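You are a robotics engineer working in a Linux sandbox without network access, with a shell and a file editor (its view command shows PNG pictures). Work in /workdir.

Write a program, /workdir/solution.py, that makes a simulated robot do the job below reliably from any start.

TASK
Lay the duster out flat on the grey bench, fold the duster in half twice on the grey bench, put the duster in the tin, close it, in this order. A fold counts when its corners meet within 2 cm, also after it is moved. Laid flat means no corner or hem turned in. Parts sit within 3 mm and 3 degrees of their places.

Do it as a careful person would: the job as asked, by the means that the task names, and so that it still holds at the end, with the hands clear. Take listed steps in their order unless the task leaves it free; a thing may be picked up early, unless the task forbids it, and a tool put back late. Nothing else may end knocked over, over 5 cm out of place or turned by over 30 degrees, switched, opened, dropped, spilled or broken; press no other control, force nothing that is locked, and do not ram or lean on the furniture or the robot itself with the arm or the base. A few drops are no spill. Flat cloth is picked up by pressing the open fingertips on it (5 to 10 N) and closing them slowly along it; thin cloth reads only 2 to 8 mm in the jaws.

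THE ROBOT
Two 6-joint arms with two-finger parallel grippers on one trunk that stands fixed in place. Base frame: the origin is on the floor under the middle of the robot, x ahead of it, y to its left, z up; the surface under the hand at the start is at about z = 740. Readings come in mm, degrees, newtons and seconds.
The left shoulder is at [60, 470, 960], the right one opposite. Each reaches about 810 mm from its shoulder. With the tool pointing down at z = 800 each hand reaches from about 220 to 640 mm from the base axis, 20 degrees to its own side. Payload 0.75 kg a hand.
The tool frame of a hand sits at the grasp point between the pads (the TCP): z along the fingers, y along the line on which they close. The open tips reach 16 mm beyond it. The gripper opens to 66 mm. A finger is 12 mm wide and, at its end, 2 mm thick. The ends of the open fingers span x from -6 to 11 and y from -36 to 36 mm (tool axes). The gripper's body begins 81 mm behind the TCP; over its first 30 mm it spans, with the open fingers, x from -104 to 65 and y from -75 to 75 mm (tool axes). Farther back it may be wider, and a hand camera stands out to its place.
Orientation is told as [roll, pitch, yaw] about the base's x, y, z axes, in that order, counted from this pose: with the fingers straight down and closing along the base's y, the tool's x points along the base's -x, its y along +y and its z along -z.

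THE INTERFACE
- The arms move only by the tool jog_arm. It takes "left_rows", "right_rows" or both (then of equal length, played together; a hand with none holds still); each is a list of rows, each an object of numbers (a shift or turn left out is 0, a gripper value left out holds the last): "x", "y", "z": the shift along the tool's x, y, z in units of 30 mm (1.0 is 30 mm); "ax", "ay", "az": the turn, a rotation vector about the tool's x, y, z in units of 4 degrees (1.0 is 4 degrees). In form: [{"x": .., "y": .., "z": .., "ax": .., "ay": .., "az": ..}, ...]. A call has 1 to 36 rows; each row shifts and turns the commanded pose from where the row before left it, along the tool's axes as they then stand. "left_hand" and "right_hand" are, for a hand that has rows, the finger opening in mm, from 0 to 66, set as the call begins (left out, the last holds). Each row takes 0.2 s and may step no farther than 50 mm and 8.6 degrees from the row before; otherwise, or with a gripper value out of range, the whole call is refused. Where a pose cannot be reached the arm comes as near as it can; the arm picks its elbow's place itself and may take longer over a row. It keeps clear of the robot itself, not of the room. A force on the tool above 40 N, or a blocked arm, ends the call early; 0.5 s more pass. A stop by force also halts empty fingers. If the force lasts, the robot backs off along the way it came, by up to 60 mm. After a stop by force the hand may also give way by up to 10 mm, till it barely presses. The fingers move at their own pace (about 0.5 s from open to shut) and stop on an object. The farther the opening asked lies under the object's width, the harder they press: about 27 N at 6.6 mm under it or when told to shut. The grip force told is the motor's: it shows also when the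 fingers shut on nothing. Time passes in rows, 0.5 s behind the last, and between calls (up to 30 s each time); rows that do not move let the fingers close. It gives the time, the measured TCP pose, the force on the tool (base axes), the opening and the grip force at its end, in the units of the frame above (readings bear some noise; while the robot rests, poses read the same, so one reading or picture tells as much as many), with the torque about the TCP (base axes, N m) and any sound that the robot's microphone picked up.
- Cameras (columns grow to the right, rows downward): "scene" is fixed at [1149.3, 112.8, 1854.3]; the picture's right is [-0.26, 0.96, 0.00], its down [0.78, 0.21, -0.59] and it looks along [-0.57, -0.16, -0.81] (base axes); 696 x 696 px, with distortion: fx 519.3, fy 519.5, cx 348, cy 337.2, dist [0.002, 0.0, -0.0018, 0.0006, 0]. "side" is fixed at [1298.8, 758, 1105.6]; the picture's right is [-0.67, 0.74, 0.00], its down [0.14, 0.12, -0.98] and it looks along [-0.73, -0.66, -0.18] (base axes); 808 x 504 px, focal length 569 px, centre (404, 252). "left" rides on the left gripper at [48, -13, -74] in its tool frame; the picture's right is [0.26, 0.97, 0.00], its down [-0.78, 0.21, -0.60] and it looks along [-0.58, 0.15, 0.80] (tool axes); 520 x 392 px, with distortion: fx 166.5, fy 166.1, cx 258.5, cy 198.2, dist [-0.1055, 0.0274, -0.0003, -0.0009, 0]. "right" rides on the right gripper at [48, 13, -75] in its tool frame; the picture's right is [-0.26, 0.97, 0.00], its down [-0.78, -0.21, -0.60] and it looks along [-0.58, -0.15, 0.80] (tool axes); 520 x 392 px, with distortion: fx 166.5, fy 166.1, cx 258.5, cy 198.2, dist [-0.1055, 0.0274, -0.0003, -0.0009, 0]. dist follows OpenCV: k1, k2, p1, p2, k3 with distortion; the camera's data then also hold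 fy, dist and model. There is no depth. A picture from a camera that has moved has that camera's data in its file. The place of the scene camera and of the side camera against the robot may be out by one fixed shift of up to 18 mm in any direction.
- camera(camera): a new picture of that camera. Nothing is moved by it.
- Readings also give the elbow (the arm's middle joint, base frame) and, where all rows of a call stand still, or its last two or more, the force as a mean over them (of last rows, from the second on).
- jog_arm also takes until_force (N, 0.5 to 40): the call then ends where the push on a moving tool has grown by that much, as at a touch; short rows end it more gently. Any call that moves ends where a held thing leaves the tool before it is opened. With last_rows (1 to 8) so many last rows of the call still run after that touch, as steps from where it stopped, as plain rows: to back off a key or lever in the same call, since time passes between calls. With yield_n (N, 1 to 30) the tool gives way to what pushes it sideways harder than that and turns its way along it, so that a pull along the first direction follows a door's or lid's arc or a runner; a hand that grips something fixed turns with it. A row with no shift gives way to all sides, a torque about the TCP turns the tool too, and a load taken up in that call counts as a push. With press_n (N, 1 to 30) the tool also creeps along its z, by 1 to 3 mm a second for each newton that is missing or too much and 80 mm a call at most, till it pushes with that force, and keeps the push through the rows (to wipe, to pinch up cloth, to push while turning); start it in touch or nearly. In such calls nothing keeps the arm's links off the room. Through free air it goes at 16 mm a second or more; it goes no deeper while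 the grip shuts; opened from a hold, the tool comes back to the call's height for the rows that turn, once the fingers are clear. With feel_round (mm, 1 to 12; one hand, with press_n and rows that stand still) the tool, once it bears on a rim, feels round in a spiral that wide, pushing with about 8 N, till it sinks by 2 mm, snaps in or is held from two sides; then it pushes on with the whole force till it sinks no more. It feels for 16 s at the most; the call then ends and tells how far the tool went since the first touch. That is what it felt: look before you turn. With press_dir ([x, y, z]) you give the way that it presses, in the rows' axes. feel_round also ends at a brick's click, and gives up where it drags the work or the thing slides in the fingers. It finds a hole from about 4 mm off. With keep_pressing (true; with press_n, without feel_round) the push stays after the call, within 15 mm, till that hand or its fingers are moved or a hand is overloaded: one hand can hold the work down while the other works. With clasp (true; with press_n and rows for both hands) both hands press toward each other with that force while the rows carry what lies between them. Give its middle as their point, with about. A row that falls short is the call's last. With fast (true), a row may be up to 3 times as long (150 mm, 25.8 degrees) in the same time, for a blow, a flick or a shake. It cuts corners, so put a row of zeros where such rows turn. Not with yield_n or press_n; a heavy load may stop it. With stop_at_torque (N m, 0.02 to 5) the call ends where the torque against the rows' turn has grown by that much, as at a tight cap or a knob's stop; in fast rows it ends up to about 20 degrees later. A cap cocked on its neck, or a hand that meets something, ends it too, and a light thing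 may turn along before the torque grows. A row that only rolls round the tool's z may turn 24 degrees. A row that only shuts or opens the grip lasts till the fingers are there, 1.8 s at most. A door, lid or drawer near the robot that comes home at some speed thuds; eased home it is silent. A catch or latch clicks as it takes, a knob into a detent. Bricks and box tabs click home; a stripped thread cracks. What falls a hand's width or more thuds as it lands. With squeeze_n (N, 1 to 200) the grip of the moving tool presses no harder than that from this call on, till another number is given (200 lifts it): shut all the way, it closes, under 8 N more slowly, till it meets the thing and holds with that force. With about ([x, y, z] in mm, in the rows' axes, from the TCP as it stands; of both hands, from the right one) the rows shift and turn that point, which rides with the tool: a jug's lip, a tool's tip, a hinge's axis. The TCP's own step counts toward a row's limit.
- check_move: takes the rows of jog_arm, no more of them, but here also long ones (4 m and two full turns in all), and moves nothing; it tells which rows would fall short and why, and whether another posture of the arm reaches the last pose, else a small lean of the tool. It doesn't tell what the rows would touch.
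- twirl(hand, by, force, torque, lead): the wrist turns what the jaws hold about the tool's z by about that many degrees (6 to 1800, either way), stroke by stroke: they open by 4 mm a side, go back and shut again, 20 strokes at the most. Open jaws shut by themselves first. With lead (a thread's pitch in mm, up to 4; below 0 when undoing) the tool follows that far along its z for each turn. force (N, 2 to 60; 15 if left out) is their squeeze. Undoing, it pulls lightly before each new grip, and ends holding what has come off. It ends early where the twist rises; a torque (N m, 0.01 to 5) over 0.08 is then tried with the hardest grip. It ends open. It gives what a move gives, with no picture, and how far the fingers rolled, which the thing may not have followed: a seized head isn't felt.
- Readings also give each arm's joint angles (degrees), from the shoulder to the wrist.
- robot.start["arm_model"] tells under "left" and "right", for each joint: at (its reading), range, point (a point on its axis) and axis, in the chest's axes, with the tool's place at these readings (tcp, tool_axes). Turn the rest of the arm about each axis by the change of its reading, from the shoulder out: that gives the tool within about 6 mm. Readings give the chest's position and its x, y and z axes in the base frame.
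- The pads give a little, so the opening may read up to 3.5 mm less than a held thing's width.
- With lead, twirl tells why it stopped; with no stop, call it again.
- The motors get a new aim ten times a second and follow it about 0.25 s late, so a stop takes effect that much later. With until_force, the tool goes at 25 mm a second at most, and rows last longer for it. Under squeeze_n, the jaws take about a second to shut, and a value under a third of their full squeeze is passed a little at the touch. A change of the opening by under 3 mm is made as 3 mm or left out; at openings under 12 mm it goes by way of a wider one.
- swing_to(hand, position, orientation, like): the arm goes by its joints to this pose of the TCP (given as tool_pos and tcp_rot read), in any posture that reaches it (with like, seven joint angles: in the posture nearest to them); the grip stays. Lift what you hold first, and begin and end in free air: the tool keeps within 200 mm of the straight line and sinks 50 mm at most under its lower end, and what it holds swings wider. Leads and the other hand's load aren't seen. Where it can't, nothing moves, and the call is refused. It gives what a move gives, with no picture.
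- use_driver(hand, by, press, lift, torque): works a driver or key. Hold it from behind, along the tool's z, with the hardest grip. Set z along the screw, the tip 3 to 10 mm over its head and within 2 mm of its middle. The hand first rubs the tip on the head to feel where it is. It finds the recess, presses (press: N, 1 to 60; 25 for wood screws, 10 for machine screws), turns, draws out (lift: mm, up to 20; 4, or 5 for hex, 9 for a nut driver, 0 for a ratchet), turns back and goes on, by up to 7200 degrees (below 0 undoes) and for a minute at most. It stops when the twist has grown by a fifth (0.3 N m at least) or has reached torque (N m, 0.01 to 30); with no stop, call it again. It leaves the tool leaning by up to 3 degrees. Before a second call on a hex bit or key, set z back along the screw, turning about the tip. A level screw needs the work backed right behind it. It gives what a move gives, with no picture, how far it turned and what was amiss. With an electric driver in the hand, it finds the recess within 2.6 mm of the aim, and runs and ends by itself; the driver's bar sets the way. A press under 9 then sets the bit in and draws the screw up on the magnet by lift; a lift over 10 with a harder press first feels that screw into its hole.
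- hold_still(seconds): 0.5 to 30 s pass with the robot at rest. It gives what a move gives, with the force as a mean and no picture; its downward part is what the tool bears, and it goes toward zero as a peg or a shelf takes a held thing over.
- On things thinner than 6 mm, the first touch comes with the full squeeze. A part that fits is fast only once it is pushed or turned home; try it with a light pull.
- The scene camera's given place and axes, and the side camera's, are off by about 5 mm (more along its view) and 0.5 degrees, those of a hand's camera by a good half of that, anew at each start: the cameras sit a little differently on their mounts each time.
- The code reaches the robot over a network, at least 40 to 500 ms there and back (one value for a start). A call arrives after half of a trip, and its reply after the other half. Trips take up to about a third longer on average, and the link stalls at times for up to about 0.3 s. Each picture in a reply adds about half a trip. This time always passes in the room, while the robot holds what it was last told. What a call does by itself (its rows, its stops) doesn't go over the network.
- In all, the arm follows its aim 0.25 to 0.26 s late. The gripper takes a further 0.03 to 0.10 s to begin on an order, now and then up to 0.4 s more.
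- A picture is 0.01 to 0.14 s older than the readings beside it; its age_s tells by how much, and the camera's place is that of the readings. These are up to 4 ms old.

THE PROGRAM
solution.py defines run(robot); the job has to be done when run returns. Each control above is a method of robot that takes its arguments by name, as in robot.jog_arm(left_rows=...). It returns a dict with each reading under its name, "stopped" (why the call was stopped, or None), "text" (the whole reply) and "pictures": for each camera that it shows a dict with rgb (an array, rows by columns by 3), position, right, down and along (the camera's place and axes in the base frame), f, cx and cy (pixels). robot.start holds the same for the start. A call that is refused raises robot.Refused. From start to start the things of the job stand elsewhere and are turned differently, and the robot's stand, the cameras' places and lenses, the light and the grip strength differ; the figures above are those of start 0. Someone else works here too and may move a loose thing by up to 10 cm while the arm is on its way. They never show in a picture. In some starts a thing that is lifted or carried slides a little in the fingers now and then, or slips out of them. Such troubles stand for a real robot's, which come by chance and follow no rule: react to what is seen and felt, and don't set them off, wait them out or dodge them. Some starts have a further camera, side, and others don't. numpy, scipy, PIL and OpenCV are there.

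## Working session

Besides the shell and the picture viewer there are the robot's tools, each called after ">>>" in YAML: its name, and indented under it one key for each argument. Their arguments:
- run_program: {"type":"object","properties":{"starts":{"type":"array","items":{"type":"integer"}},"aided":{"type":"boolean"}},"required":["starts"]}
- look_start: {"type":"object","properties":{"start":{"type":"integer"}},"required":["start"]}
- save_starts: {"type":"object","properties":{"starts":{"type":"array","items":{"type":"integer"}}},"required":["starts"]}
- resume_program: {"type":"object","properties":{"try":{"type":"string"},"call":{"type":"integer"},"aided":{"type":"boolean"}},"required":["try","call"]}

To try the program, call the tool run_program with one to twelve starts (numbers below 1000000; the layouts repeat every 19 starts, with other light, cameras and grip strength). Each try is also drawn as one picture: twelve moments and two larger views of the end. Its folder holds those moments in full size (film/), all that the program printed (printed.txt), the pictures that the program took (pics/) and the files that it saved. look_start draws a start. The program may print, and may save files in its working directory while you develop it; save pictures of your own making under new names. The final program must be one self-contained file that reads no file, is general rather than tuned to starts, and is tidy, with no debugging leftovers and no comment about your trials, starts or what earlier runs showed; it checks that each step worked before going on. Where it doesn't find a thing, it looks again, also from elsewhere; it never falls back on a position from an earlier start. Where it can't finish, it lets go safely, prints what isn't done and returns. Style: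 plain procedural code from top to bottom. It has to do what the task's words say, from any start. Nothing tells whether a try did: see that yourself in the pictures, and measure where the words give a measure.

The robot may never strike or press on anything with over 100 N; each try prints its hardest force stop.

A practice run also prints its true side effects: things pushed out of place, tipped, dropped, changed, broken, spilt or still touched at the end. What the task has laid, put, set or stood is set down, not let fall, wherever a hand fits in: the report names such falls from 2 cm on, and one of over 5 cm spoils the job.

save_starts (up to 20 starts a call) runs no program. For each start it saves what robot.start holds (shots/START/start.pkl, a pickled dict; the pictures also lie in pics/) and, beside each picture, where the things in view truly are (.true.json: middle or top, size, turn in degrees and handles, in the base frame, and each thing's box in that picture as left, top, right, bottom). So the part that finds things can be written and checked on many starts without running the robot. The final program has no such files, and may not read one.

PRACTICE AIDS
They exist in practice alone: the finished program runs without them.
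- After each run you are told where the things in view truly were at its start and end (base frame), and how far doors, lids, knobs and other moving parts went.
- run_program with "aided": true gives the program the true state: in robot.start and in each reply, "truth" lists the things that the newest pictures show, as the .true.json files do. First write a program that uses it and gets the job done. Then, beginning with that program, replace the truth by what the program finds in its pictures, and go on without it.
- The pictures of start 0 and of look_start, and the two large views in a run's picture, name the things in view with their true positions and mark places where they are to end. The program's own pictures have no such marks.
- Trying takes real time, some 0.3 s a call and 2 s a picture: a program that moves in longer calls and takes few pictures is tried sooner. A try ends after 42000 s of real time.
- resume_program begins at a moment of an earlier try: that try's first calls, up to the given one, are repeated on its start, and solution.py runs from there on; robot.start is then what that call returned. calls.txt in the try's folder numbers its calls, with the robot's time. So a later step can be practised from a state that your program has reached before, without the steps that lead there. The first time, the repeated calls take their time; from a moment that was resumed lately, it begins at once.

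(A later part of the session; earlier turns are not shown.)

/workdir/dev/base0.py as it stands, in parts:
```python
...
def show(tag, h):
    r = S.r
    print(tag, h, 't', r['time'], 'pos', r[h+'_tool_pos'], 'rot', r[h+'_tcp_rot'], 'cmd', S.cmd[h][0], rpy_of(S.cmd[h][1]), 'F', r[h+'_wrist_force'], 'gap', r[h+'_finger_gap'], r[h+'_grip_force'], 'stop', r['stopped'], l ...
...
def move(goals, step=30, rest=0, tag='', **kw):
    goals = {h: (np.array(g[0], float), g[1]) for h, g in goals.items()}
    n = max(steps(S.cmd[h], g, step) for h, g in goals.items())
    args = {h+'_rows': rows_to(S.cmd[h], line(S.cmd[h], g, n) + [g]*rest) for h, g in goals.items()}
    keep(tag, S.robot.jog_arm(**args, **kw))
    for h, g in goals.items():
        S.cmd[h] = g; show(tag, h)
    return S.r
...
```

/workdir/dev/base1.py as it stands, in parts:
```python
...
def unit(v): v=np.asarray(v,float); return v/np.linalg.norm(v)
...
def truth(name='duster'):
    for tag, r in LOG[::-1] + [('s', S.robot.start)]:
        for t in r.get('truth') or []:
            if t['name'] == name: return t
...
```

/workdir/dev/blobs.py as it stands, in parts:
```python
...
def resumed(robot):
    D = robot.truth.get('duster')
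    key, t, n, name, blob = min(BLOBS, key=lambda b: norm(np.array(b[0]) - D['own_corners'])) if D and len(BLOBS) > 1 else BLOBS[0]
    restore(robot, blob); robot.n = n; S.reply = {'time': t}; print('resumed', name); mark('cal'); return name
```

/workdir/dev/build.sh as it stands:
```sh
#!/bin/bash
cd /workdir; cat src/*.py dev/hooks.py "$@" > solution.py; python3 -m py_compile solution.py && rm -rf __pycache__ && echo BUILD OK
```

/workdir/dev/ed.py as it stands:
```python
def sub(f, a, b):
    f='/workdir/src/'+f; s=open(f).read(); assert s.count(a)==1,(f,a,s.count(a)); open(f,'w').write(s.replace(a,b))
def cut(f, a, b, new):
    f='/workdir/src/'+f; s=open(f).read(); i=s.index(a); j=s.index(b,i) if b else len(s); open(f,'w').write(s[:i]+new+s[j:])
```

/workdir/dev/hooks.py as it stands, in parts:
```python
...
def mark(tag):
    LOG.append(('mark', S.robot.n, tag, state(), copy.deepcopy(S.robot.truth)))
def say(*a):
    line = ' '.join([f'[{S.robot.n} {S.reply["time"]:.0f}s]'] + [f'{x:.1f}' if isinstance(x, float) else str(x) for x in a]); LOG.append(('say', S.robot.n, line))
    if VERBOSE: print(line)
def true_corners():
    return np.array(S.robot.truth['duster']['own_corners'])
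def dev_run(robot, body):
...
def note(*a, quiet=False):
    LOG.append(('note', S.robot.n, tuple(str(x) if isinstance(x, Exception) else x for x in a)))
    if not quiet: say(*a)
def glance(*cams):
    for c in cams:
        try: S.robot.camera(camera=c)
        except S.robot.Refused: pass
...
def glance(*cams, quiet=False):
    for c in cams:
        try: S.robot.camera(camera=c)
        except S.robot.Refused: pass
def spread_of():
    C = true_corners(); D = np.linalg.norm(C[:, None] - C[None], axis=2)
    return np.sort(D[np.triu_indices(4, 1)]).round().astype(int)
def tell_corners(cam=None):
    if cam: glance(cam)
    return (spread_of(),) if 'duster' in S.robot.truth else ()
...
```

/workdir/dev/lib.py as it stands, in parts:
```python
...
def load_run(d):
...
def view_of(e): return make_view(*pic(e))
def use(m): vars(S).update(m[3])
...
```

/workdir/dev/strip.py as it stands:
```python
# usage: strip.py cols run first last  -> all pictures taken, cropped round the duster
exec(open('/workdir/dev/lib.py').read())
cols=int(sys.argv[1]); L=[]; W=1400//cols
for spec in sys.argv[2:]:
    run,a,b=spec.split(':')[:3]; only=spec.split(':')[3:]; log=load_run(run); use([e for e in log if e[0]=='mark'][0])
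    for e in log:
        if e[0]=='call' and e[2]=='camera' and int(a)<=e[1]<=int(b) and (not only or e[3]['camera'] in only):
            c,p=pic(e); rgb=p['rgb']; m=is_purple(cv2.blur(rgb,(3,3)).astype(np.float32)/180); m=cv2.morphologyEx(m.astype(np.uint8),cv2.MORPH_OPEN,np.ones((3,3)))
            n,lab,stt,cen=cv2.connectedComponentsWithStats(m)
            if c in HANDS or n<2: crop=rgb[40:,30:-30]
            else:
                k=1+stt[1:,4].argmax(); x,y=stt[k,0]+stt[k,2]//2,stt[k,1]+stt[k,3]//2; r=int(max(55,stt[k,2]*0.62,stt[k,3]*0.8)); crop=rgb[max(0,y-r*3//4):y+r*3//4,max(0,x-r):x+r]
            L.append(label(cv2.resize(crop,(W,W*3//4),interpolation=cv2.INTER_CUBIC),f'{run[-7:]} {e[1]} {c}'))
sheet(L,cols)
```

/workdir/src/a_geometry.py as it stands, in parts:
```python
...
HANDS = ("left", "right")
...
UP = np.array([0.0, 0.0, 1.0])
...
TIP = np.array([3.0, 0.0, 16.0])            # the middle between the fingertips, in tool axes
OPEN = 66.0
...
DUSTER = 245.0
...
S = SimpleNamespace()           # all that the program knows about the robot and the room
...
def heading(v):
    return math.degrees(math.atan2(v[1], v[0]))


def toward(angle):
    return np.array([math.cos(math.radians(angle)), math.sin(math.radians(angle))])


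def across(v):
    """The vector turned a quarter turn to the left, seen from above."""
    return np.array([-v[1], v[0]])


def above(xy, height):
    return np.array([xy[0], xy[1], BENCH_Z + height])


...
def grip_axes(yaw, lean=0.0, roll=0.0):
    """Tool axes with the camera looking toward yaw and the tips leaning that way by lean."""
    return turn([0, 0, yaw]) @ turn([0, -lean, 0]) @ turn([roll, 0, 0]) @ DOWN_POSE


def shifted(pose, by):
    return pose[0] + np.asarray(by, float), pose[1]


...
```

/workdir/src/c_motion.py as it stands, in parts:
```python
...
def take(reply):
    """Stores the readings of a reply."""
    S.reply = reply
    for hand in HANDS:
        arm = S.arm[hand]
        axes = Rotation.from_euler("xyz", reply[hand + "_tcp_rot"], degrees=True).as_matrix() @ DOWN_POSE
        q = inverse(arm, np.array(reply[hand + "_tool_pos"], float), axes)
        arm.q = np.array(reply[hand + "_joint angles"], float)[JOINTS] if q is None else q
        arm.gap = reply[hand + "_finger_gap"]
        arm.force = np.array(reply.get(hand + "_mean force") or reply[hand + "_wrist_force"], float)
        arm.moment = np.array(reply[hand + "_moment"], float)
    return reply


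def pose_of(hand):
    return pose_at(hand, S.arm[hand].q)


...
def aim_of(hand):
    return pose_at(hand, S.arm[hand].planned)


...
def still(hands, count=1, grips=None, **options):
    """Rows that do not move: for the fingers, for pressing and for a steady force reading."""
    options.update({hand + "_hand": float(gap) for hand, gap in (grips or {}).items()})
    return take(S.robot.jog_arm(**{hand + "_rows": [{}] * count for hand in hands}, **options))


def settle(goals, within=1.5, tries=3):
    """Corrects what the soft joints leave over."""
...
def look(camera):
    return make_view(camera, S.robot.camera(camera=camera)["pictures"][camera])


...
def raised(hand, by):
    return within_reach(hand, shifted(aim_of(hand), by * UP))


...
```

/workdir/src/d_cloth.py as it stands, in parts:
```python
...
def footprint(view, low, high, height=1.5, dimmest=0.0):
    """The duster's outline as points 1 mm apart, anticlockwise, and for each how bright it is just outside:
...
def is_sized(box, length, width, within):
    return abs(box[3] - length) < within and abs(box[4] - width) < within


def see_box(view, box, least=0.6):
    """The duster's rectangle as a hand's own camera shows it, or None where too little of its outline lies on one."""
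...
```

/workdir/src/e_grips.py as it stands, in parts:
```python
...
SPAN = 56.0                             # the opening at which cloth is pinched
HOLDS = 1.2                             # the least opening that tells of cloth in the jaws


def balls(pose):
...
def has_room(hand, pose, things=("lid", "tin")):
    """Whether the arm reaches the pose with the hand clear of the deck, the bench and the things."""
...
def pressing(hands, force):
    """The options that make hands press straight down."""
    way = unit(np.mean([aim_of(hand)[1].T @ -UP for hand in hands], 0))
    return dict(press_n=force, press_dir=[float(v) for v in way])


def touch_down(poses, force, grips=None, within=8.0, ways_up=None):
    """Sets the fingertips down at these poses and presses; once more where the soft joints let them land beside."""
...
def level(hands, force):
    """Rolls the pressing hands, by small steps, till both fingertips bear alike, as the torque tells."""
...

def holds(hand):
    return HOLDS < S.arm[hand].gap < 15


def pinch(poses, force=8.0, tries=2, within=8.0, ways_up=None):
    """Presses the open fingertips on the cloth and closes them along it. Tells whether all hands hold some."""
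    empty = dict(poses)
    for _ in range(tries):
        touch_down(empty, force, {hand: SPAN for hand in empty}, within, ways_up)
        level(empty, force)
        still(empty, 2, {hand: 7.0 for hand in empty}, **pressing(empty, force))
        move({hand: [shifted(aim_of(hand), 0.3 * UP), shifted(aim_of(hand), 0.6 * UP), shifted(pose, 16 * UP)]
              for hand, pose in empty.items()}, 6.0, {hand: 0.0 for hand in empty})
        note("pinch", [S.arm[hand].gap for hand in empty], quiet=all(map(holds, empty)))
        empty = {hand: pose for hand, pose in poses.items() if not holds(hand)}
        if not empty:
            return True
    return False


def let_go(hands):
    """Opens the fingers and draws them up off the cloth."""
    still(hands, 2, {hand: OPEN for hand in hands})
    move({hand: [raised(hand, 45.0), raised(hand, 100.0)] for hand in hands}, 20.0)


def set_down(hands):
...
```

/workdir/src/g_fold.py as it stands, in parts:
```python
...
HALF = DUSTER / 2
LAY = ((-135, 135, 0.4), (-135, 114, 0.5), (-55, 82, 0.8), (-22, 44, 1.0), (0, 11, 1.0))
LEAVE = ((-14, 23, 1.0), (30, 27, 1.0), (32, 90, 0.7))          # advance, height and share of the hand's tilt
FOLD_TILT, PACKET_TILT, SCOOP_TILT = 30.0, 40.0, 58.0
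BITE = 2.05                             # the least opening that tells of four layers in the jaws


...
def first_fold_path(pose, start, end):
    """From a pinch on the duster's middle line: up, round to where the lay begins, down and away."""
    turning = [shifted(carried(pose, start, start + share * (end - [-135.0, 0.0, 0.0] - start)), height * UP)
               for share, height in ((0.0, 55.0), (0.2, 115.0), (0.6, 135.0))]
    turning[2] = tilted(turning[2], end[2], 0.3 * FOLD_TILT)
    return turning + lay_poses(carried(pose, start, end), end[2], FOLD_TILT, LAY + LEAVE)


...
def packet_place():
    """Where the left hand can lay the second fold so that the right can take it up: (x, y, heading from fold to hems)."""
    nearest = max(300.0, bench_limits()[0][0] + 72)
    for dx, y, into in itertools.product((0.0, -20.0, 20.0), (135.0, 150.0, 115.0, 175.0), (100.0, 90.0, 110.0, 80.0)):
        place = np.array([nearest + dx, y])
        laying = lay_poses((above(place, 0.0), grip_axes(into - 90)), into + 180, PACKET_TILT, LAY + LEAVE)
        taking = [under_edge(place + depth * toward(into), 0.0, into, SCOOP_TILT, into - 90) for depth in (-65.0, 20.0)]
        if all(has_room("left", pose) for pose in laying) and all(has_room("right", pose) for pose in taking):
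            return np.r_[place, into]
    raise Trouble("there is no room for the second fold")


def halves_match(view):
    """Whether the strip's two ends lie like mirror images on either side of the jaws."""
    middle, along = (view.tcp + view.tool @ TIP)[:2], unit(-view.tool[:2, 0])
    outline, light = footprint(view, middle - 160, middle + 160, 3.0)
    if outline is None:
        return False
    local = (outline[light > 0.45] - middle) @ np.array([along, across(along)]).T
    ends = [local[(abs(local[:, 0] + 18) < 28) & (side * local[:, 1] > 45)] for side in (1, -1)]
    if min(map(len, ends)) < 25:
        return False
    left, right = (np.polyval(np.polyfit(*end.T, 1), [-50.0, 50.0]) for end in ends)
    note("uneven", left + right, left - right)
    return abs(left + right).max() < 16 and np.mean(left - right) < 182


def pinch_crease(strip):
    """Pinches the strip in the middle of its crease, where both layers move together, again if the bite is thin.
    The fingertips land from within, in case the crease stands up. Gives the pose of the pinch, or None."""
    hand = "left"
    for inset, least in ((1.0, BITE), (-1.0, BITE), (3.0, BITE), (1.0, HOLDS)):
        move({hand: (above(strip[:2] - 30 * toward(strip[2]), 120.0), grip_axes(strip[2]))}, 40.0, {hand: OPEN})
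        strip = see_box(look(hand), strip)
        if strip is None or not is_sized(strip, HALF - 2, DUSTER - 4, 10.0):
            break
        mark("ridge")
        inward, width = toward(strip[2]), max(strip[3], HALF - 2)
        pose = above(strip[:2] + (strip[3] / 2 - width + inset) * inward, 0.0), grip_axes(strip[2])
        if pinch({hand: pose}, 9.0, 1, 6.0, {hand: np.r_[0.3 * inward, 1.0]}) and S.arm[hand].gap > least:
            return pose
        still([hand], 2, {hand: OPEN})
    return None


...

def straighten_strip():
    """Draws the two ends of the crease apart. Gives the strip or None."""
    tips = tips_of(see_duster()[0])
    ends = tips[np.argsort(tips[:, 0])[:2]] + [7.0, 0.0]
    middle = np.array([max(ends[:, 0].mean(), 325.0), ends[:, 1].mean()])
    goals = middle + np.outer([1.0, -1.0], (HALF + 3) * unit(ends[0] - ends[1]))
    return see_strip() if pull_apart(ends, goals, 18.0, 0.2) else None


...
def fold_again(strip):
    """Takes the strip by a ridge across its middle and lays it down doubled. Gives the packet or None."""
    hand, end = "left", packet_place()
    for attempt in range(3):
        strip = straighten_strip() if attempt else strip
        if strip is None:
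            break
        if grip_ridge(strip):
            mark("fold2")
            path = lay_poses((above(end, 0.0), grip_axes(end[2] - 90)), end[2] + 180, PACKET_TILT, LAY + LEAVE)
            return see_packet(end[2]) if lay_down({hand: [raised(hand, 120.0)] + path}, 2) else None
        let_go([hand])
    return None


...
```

View /workdir/pics/m.png

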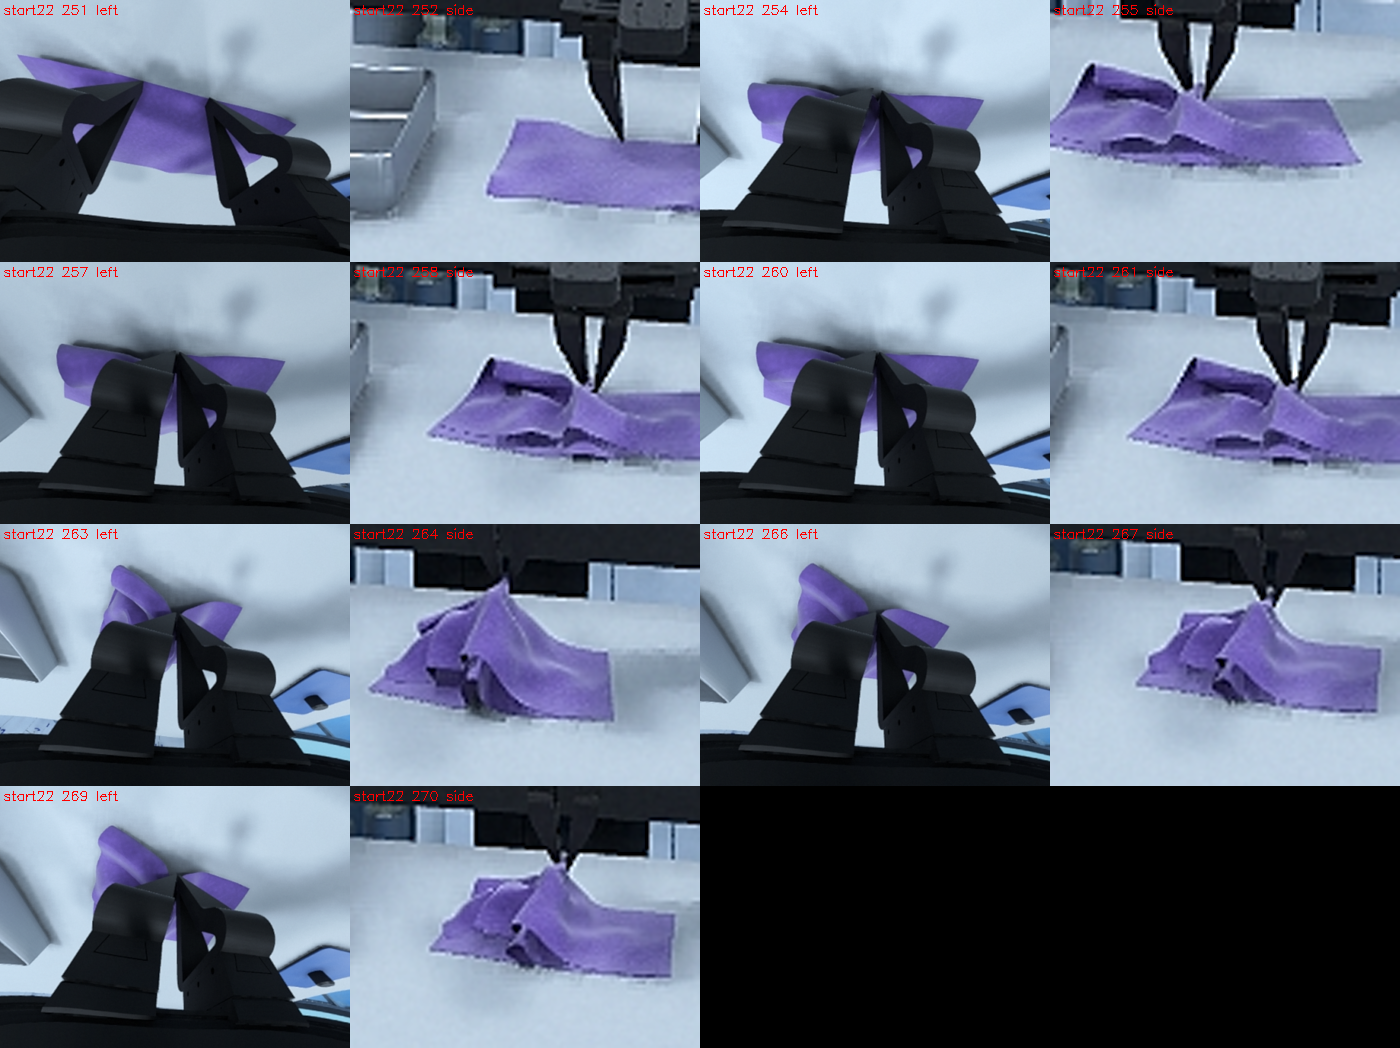

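```bash
cd /workdir; cat > dev/x1.py <<'E'
VERBOSE = True
LIMIT = 1e9
def shot(tag):
    glance('left', 'side'); say(tag, pose_of('left')[0] - [0, 0, 740], 'gap', S.arm['left'].gap, 'grip', S.reply['left_grip_force'], 'F', S.arm['left'].force, spread_of(), 'top', S.robot.truth['duster']['top_z'] - 740)
def body(robot):
    resumed(robot); hand = 'left'
    strip = np.array([399.7, 41.4, 2.4, 120.9, 240.3])
    move({hand: (above(strip[:2] - 30 * toward(strip[2]), 120.0), grip_axes(strip[2]))}, 40.0, {hand: OPEN})
    inward = toward(strip[2])
    pose = above(strip[:2] + (-strip[3] / 2 + INSET) * inward, 0.0), grip_axes(strip[2])
    touch_down({hand: pose}, FORCE, {hand: SPAN}, 9.0, {hand: np.r_[0.3 * inward, 1.0]})
    level([hand], FORCE); shot('landed')
    for gap in STEPS:
        still([hand], 1, {hand: gap}, **pressing([hand], FORCE))
        if gap in (STEPS[len(STEPS) // 2 - 1], STEPS[-2]): shot('closing')
    shot('shut')
    path = [shifted(pose, np.r_[advance * inward, height]) for advance, height in ((-12, 42), (-30, 52), (-40, 26), (22, 18))]
    move({hand: [shifted(pose, 16 * UP)] + path[:2]}, 10.0); shot('up')
    move({hand: path[2]}, 10.0); shot('drawn')
INSET, FORCE, STEPS = 3.0, 4.0, (46.0, 36.0, 26.0, 16.0, 7.0, 3.0)
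def run(robot): dev_run(robot, body)
E
dev/build.sh dev/blobs.py dev/x1.py
```

```text
BUILD OK
```

>>> resume_program:
  try: "039_start22"
  call: 236
  aided: true

```text
start 22: the program ran to its end; ended at 336 s after 27 calls; force stops 0; side effects: lens cloth is still touched; picture: runs/043_start22/film.png
truly, at the start (base frame, mm): duster middle [409.0, 22.0, 753.0], its own corners [[375.0, 162.0, 746.0], [395.0, 51.0, 741.0], [488.0, -77.0, 741.0], [512.0, 35.0, 742.0]], 43% lying open; grey bench top [530.0, 60.0, 740.0], turned -90.0 degrees; box top [430.0, -221.0, 744.0], turned 4.0 degrees; tin middle [430.0, -221.0, 762.0], turned 4.0 degrees; blue lid middle [444.0, 279.0, 757.0], turned 154.0 degrees
truly, at the end (base frame, mm): duster middle [368.0, 41.0, 749.0], its own corners [[417.0, 144.0, 742.0], [428.0, -48.0, 741.0], [423.0, -49.0, 741.0], [417.0, 140.0, 743.0]], 41% lying open; grey bench top [530.0, 60.0, 740.0], turned -90.0 degrees; box top [430.0, -221.0, 744.0], turned 4.0 degrees; tin middle [430.0, -221.0, 762.0], turned 4.0 degrees; blue lid middle [440.0, 432.0, 757.0], turned -179.0 degrees
resumed 039_start22:236
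[245 323s] landed [342.7  37.5  -0.1] gap 56.0 grip 0.0 F [-4.1  4.8  6.3] [  4   5 241 242 246 247] top 12.0
[250 327s] closing [343.4  35.7  -0.5] gap 25.6 grip 0.6 F [-0.1  0.4  6.5] [  3   6 239 240 245 246] top 19.0
[254 330s] closing [343.3  35.7  -0.4] gap 6.4 grip 1.7 F [-1.   2.3  4.8] [  5   5 237 238 242 243] top 22.0
[257 332s] shut [343.3  35.7  -0.5] gap 3.6 grip 4.6 F [-1.8  2.4  5.8] [  4   4 235 236 240 240] top 21.0
[260 334s] up [313.7  37.4  41.9] gap 3.6 grip 4.3 F [ 3.4 -5.5 -1. ] [  4   4 193 194 197 198] top 62.0
[263 336s] drawn [302.4  35.5  28.9] gap 3.6 grip 4.0 F [ 1.2 -1.7 -0.6] [  4   5 188 189 192 193] top 49.0
wall 148
```

```bash
cd /workdir; python3 dev/strip.py 4 043_start22:237:280
```

```text
(no output)
```

View /workdir/pics/m.png

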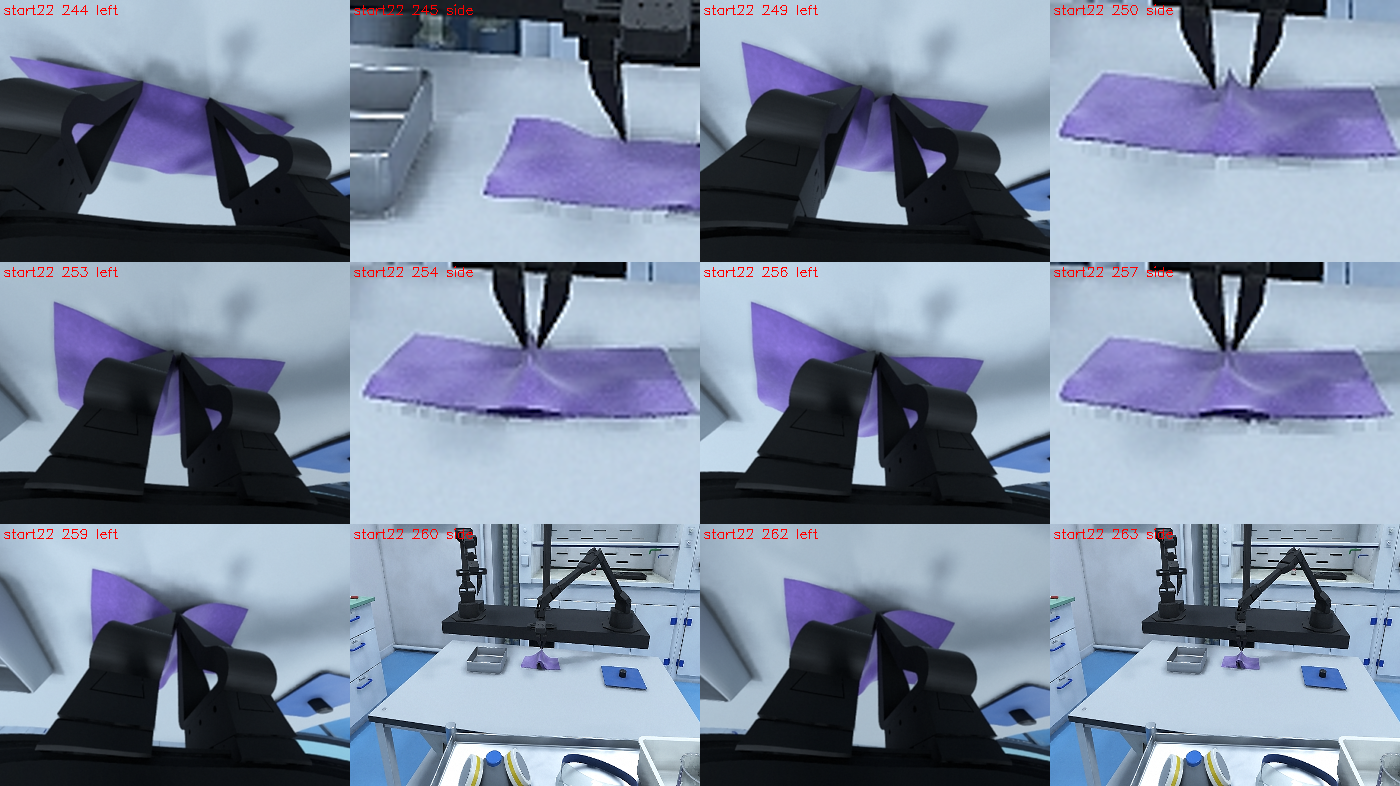

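```bash
cd /workdir; rm -rf dev/src_039; cp -r src dev/src_039; python3 - <<'E'
exec(open('/workdir/dev/ed.py').read())
sub('c_motion.py','''        arm.gap = reply[hand + "_finger_gap"]
''','''        arm.gap, arm.squeeze = reply[hand + "_finger_gap"], reply[hand + "_grip_force"]
''')
sub('e_grips.py','''HOLDS = 1.2                             # the least opening that tells of cloth in the jaws
''','''HOLDS = 1.2                             # the least opening that tells of cloth in the jaws
GENTLE = 2.2                            # the opening that holds four layers lightly and two not at all
''')
cut('e_grips.py','def holds(hand):','def let_go(','''def holds(hand):
    return HOLDS < S.arm[hand].gap < 15 and S.arm[hand].squeeze > 3.0


def gather(hands, force, hold):
    """Closes the pressing fingertips slowly along the cloth, to the opening hold, and lifts them a little."""
    for gap in (45.0, 34.0, 24.0, 15.0, 7.0):
        still(hands, 1, {hand: gap for hand in hands}, **pressing(hands, force))
    move({hand: [shifted(aim_of(hand), rise * UP) for rise in (0.3, 0.6, 16.0)] for hand in hands}, 6.0, {hand: hold for hand in hands})


def pinch(poses, force=8.0, tries=2, within=8.0):
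    """Presses the open fingertips on the cloth and closes them along it. Tells whether all hands hold some."""
    empty = dict(poses)
    for _ in range(tries):
        touch_down(empty, force, {hand: SPAN for hand in empty}, within)
        level(empty, force)
        gather(empty, force, 0.0)
        note("pinch", [S.arm[hand].gap for hand in empty], quiet=all(map(holds, empty)))
        empty = {hand: pose for hand, pose in poses.items() if not holds(hand)}
        if not empty:
            return True
    return False


''')
sub('g_fold.py','''LAY = ((-135, 135, 0.4), (-135, 114, 0.5), (-55, 82, 0.8), (-22, 44, 1.0), (0, 11, 1.0))
LEAVE = ((-14, 23, 1.0), (30, 27, 1.0), (32, 90, 0.7))          # advance, height and share of the hand's tilt
''','''FIRST_LAY = ((-135, 135, 0.4), (-135, 114, 0.5), (-55, 82, 0.8), (-22, 44, 1.0), (0, 11, 1.0))
SECOND_LAY = ((-135, 135, 0.4), (-130, 125, 0.5), (-110, 100, 0.6), (-70, 78, 0.8), (-20, 32, 1.0), (0, 11, 1.0))
LEAVE = ((-14, 23, 1.0), (30, 27, 1.0), (32, 90, 0.7))          # advance, height and share of the hand's tilt
''')
sub('g_fold.py','''BITE = 2.05                             # the least opening that tells of four layers in the jaws
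''','')
sub('g_fold.py','FOLD_TILT, LAY + LEAVE)','FOLD_TILT, FIRST_LAY + LEAVE)')
sub('g_fold.py','into + 180, PACKET_TILT, LAY + LEAVE)','into + 180, PACKET_TILT, SECOND_LAY + LEAVE)')
sub('g_fold.py','end[2] + 180, PACKET_TILT, LAY + LEAVE)','end[2] + 180, PACKET_TILT, SECOND_LAY + LEAVE)')
sub('g_fold.py','[raised(hand, 120.0)] + path}, 2)','[raised(hand, 120.0)] + path}, 0)')
cut('g_fold.py','def pinch_crease(','def straighten_strip(','''def pinch_crease(strip, inset):
    """Pinches the strip lightly in the middle of its crease, where both layers move together. The fingertips land
    from within, in case the crease stands up. Gives the pose of the pinch, or None."""
    hand = "left"
    move({hand: (above(strip[:2] - 30 * toward(strip[2]), 120.0), grip_axes(strip[2]))}, 40.0, {hand: OPEN})
    strip = see_box(look(hand), strip)
    if strip is None or not is_sized(strip, HALF - 2, DUSTER - 4, 10.0):
        return None
    mark("ridge")
    inward, width = toward(strip[2]), max(strip[3], HALF - 2)
    pose = above(strip[:2] + (strip[3] / 2 - width + inset) * inward, 0.0), grip_axes(strip[2])
    touch_down({hand: pose}, 8.0, {hand: SPAN}, 6.0, {hand: np.r_[0.3 * inward, 1.0]})
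    level([hand], 8.0)
    still([hand], 3, **pressing([hand], 4.0))
    shot("landed")
    gather([hand], 4.0, GENTLE)
    shot("bitten")
    note("pinch", [S.arm[hand].gap, S.arm[hand].squeeze])
    return pose if holds(hand) else None


def grip_ridge(strip, inset):
    """Lifts and draws the strip by its crease till a ridge stands right across its middle. The jaws then slide along
    the ridge, so that it cannot topple, and shut on it. Tells whether they hold it evenly."""
    hand, pose = "left", pinch_crease(strip, inset)
    if pose is None:
        return False
    inward = unit(-pose[1][:2, 0])
    path = [shifted(pose, np.r_[advance * inward, height]) for advance, height in ((-12, 42), (-30, 52), (-40, 26), (22, 18))]
    move({hand: path[:-1]}, 10.0)
    shot("drawn")
    still([hand], 2, {hand: 36.0})
    move({hand: path[-1]}, 12.0)
    settle({hand: path[-1]})
    shot("slid")
    still([hand], 3, {hand: GENTLE})
    note("gripped", S.arm[hand].gap, *tell_corners("side"), S.arm[hand].squeeze)
    return holds(hand) and halves_match(look(hand))


''')
sub('g_fold.py','''    for attempt in range(3):
        strip = straighten_strip() if attempt else strip
''','''    for attempt, inset in enumerate(INSETS):
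        strip = straighten_strip() if attempt else strip
''')
sub('g_fold.py','if grip_ridge(strip):','if grip_ridge(strip, inset):')
sub('g_fold.py','''FOLD_TILT, PACKET_TILT, SCOOP_TILT = 30.0, 40.0, 58.0
''','''FOLD_TILT, PACKET_TILT, SCOOP_TILT = 30.0, 40.0, 58.0
INSETS = (2.0, 0.0, 4.0, 2.0)           # how far within the crease it is pinched, attempt by attempt
''')
E
cat >> dev/hooks.py <<'E'
def shot(tag, hand='left'):
    glance(hand, 'side'); D = S.robot.truth.get('duster')
    note('shot', tag, pose_of(hand)[0] - [0, 0, 740], 'gap', S.arm[hand].gap, 'grip', S.arm[hand].squeeze, 'F', S.arm[hand].force[2], *((spread_of(), 'top', D['top_z'] - 740) if D else ()))
E
cat > dev/x1.py <<'E'
VERBOSE = True
LIMIT = 1e9
INSETS = (8.0,)
def body(robot):
    resumed(robot)
    for h in HANDS: S.arm[h].squeeze = 0
    fold_again(np.array([399.7, 41.4, 2.4, 120.9, 240.3]))
def run(robot): dev_run(robot, body)
E
dev/build.sh dev/blobs.py dev/x1.py
```

```text
BUILD OK
```

>>> resume_program:
  try: "039_start22"
  call: 236
  aided: true

```text
start 22: the program ran to its end; ended at 337 s after 22 calls; force stops 0; side effects: none; picture: runs/044_start22/film.png
truly, at the start (base frame, mm): duster middle [409.0, 22.0, 753.0], its own corners [[375.0, 162.0, 746.0], [395.0, 51.0, 741.0], [488.0, -77.0, 741.0], [512.0, 35.0, 742.0]], 43% lying open; grey bench top [530.0, 60.0, 740.0], turned -90.0 degrees; box top [430.0, -221.0, 744.0], turned 4.0 degrees; tin middle [430.0, -221.0, 762.0], turned 4.0 degrees; blue lid middle [444.0, 279.0, 757.0], turned 154.0 degrees
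truly, at the end (base frame, mm): duster middle [395.0, 45.0, 745.0], its own corners [[421.0, 178.0, 742.0], [461.0, -64.0, 741.0], [458.0, -62.0, 742.0], [427.0, 161.0, 742.0]], 48% lying open; grey bench top [530.0, 60.0, 740.0], turned -90.0 degrees; box top [430.0, -221.0, 744.0], turned 4.0 degrees; tin middle [430.0, -221.0, 762.0], turned 4.0 degrees; blue lid middle [440.0, 432.0, 757.0], turned -179.0 degrees
resumed 039_start22:236
[248 326s] shot landed [349.   35.6  -0.2] gap 56.0 grip 0.2 F 7.0 [  3   5 241 242 246 247] top 10.0
[256 333s] shot bitten [347.   36.4  15.4] gap 2.0 grip 1.5 F -1.5 [  6  19 221 225 240 244] top 39.0
[256 333s] pinch [2.0, 1.5]
wall 117
```

```bash
cd /workdir; python3 dev/strip.py 4 044_start22:240:299
```

```text
(no output)
```

View /workdir/pics/m.png

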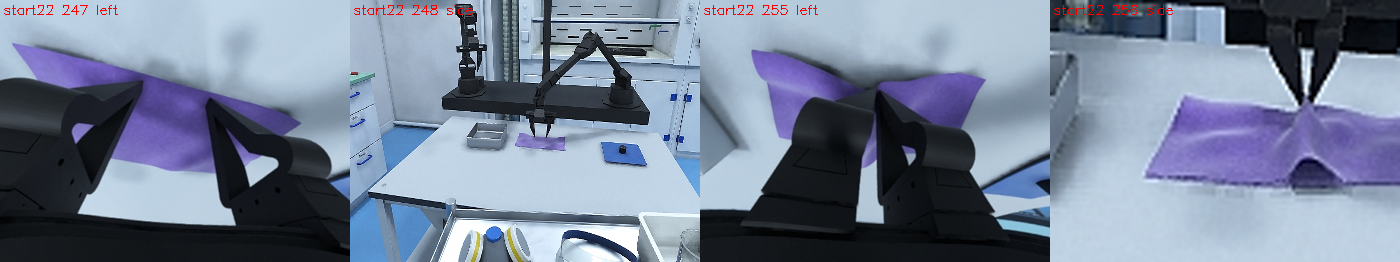

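```bash
cd /workdir; python3 - <<'E'
exec(open('/workdir/dev/ed.py').read())
cut('g_fold.py','def halves_match(','def pinch_crease(','''def outline_at_hand(view, height):
    """The duster's outline, where nothing hides it, as seen from the hand's fingertips: (ahead, to the left)."""
    middle, ahead = (view.tcp + view.tool @ TIP)[:2], unit(-view.tool[:2, 0])
    outline, light = footprint(view, middle - 160, middle + 160, height)
    return np.zeros((0, 2)) if outline is None else (outline[light > 0.45] - middle) @ np.array([ahead, across(ahead)]).T


def halves_match(view):
    """Whether the strip's two ends lie like mirror images on either side of the jaws, drawn in by a tall ridge."""
    local = outline_at_hand(view, 3.0)
    ends = [local[(abs(local[:, 0] + 18) < 28) & (side * local[:, 1] > 45)] for side in (1, -1)]
    if min(map(len, ends)) < 25:
        return False
    left, right = (np.polyval(np.polyfit(*end.T, 1), [-50.0, 50.0]) for end in ends)
    note("uneven", left + right, left - right)
    return abs(left + right).max() < 16 and np.mean(left - right) < 182


def depth_on_crease(view):
    """How far within the crease the fingertips stand, or None where it does not show."""
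    local = outline_at_hand(view, 1.5)
    edge = local[(abs(local[:, 0]) < 16) & (abs(local[:, 1]) < 50), 0]
    return -float(np.median(edge)) if len(edge) > 20 else None


''')
E
cat > dev/t42.py <<'E'
exec(open('/workdir/dev/lib.py').read())
def note(*a,**k): pass
for run,n in (('040_start22',246),('041_start22',246),('042_start22',251),('043_start22',244),('044_start22',247)):
    log=load_run(run); use([e for e in log if e[0]=='mark'][0])
    e=[e for e in log if e[0]=='call' and e[1]==n][0]; v=view_of(e)
    L=outline_at_hand(v,1.5); L=L[(abs(L[:,0])<16)&(abs(L[:,1])<70)]
    print(run,depth_on_crease(v),len(L),[round(float(np.median(L[abs(L[:,1]-y)<6,0])),1) if (abs(L[:,1]-y)<6).any() else None for y in range(-60,61,12)])
E
python3 dev/t42.py
```

```text
040_start22 4.552430171050406 53 [None, None, None, -5.0, -4.6, -4.8, -4.4, -4.0, None, None, None]
041_start22 9.100527656058873 141 [-11.0, -10.8, -10.3, -9.9, -9.4, -9.0, -8.5, -9.0, -8.6, -8.5, -8.8]
042_start22 5.67845838860483 96 [-6.8, -7.0, -6.5, -6.0, -5.5, -5.2, -5.5, -5.1, None, None, None]
043_start22 4.222951243348213 53 [None, None, None, -4.8, -4.4, -4.0, -3.7, -4.2, None, None, None]
044_start22 11.019009320108998 140 [-13.1, -12.6, -12.2, -11.8, -11.4, -11.0, -10.6, -10.3, -10.8, -10.5, -11.0]
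```

```bash
cd /workdir; python3 - <<'E'
exec(open('/workdir/dev/ed.py').read())
cut('g_fold.py','def pinch_crease(','def grip_ridge(','''def pinch_crease(strip, depth):
    """Pinches the strip lightly in the middle of its crease. Both layers move together only if the fingertips straddle
    its very edge; they land from within, in case it stands up. Gives the pose of the pinch, or None."""
    hand = "left"
    move({hand: (above(strip[:2] - 30 * toward(strip[2]), 120.0), grip_axes(strip[2]))}, 40.0, {hand: OPEN})
    strip = see_box(look(hand), strip)
    if strip is None or not is_sized(strip, HALF - 2, DUSTER - 4, 10.0):
        return None
    mark("ridge")
    inward = np.r_[toward(strip[2]), 0.0]
    pose = aim = above(strip, 0.0) - (strip[3] / 2 - depth + 1.5) * inward, grip_axes(strip[2])
    for _ in range(4):
        touch_down({hand: aim}, 8.0, {hand: SPAN}, 9.0, {hand: 0.3 * inward + UP})
        level([hand], 8.0)
        still([hand], 3, **pressing([hand], 4.0))
        found = depth_on_crease(look(hand))
        note("depth", found)
        if found is None or abs(found - depth) < 2.0:
            break
        aim = shifted(aim, 0.8 * (depth - found) * inward)
        move({hand: raised(hand, 25.0)}, 15.0)
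    else:
        return None
    gather([hand], 4.0, GENTLE)
    shot("bitten")
    note("pinch", [S.arm[hand].gap, S.arm[hand].squeeze])
    return pose if holds(hand) else None


''')
sub('g_fold.py','def grip_ridge(strip, inset):','def grip_ridge(strip, depth):')
sub('g_fold.py','pinch_crease(strip, inset)','pinch_crease(strip, depth)')
sub('g_fold.py','for attempt, inset in enumerate(INSETS):','for attempt, depth in enumerate(DEPTHS):')
sub('g_fold.py','if grip_ridge(strip, inset):','if grip_ridge(strip, depth):')
sub('g_fold.py','INSETS = (2.0, 0.0, 4.0, 2.0) ','DEPTHS = (1.5, 0.5, 2.5, 1.5) ')
E
sed -i 's/^INSETS = .*/DEPTHS = (-1.0,)/' dev/x1.py; dev/build.sh dev/blobs.py dev/x1.py
```

```text
BUILD OK
```

>>> resume_program:
  try: "039_start22"
  call: 236
  aided: true

```text
start 22: the program ran to its end; ended at 348 s after 30 calls; force stops 0; side effects: none; picture: runs/045_start22/film.png
truly, at the start (base frame, mm): duster middle [409.0, 22.0, 753.0], its own corners [[375.0, 162.0, 746.0], [395.0, 51.0, 741.0], [488.0, -77.0, 741.0], [512.0, 35.0, 742.0]], 43% lying open; grey bench top [530.0, 60.0, 740.0], turned -90.0 degrees; box top [430.0, -221.0, 744.0], turned 4.0 degrees; tin middle [430.0, -221.0, 762.0], turned 4.0 degrees; blue lid middle [444.0, 279.0, 757.0], turned 154.0 degrees
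truly, at the end (base frame, mm): duster middle [398.0, 45.0, 743.0], its own corners [[439.0, 172.0, 743.0], [449.0, -72.0, 741.0], [442.0, -72.0, 741.0], [439.0, 165.0, 743.0]], 49% lying open; grey bench top [530.0, 60.0, 740.0], turned -90.0 degrees; box top [430.0, -221.0, 744.0], turned 4.0 degrees; tin middle [430.0, -221.0, 762.0], turned 4.0 degrees; blue lid middle [440.0, 432.0, 757.0], turned -179.0 degrees
resumed 039_start22:236
[249 328s] depth 1.5
[256 335s] depth -2.0
[264 344s] shot bitten [332.   41.3   7. ] gap 2.6 grip 2.5 F -1.6 [  7   8 237 237 244 244] top 28.0
[264 344s] pinch [2.6, 2.5]
wall 197
```

```bash
cd /workdir; python3 dev/strip.py 4 045_start22:240:330
```

```text
(no output)
```

View /workdir/pics/m.png

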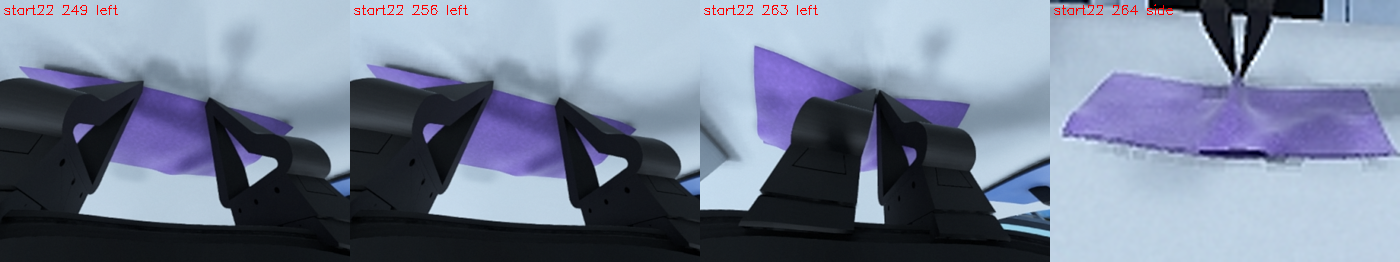

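```bash
cd /workdir; python3 - <<'E'
exec(open('/workdir/dev/ed.py').read())
sub('g_fold.py','DEPTHS = (1.5, 0.5, 2.5, 1.5) ','DEPTHS = (2.0, 1.0, 2.5, 1.5) ')
sub('e_grips.py','S.arm[hand].squeeze > 3.0','S.arm[hand].squeeze > 2.0')
E
cat > dev/x1.py <<'E'
VERBOSE = True
LIMIT = 1e9
DEPTHS = (2.0,)
def body(robot):
    resumed(robot)
    for h in HANDS: S.arm[h].squeeze = 0
    packet = fold_again(np.array([399.7, 41.4, 2.4, 120.9, 240.3]))
    if packet is None: return
    C = true_corners().mean(0)[:2]; say('corners', true_corners())
    out = heading(C - packet[:2])
    for back, height, yaw, lean in ((20, 60, out + 180, 0), (15, 25, out + 180, 0), (15, 25, out + 180, 25), (15, 25, out + 135, 25), (25, 20, out + 180, 45), (25, 20, out + 225, 45)):
        pose = above(C - back * toward(yaw), height), grip_axes(yaw, lean)
        if has_room('left', pose):
            move({'left': [raised('left', 40), shifted(pose, 40 * UP), pose]}, 40.0, {'left': OPEN}); glance('left'); say(back, height, yaw, lean)
def run(robot): dev_run(robot, body)
E
dev/build.sh dev/blobs.py dev/x1.py
```

```text
BUILD OK
```

>>> resume_program:
  try: "039_start22"
  call: 236
  aided: true

```text
start 22: the program ran to its end; ended at 381 s after 53 calls; force stops 0; side effects: none; picture: runs/046_start22/film.png
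truly, at the start (base frame, mm): duster middle [409.0, 22.0, 753.0], its own corners [[375.0, 162.0, 746.0], [395.0, 51.0, 741.0], [488.0, -77.0, 741.0], [512.0, 35.0, 742.0]], 43% lying open; grey bench top [530.0, 60.0, 740.0], turned -90.0 degrees; box top [430.0, -221.0, 744.0], turned 4.0 degrees; tin middle [430.0, -221.0, 762.0], turned 4.0 degrees; blue lid middle [444.0, 279.0, 757.0], turned 154.0 degrees
truly, at the end (base frame, mm): duster middle [302.0, 176.0, 743.0], its own corners [[343.0, 250.0, 745.0], [334.0, 247.0, 741.0], [342.0, 239.0, 741.0], [351.0, 235.0, 745.0]], 28% lying open; grey bench top [530.0, 60.0, 740.0], turned -90.0 degrees; box top [430.0, -221.0, 744.0], turned 4.0 degrees; tin middle [430.0, -221.0, 762.0], turned 4.0 degrees; blue lid middle [440.0, 432.0, 757.0], turned -179.0 degrees
resumed 039_start22:236
[249 328s] depth 3.0
[257 336s] shot bitten [338.2  37.2  10.1] gap 2.0 grip 33.0 F -2.5 [  5   6 231 233 236 238] top 32.0
[257 336s] pinch [2.0, 33.0]
[260 339s] shot drawn [302.5  36.4  31.5] gap 2.0 grip 32.9 F 0.9 [  5   7 165 168 170 173] top 54.0
[265 344s] shot slid [361.3  39.3  17.7] gap 36.0 grip 0.1 F 1.6 [  5   6 166 168 171 173] top 40.0
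[267 345s] gripped 3.6 [  5  10 158 158 168 168] 8.5
[268 345s] uneven [-2.4 -0.4] [156.6 163.4]
[277 362s] SEE [120 121] stray 11 area 0.26 | open 0.28 [10 11 11 12 17 21] top 19
[277 362s] packet [125.  137.4] 0.86
[277 362s] corners [[343. 250. 745.]
 [334. 247. 741.]
 [342. 239. 741.]
 [351. 235. 745.]]
[279 368s] 20 60 235.9 0
[281 369s] 15 25 235.9 0
[283 372s] 15 25 235.9 25
[285 374s] 15 25 190.9 25
[287 378s] 25 20 235.9 45
[289 380s] 25 20 280.9 45
wall 485
```

```bash
cd /workdir; python3 dev/strip.py 4 046_start22:240:330
```

```text
(no output)
```

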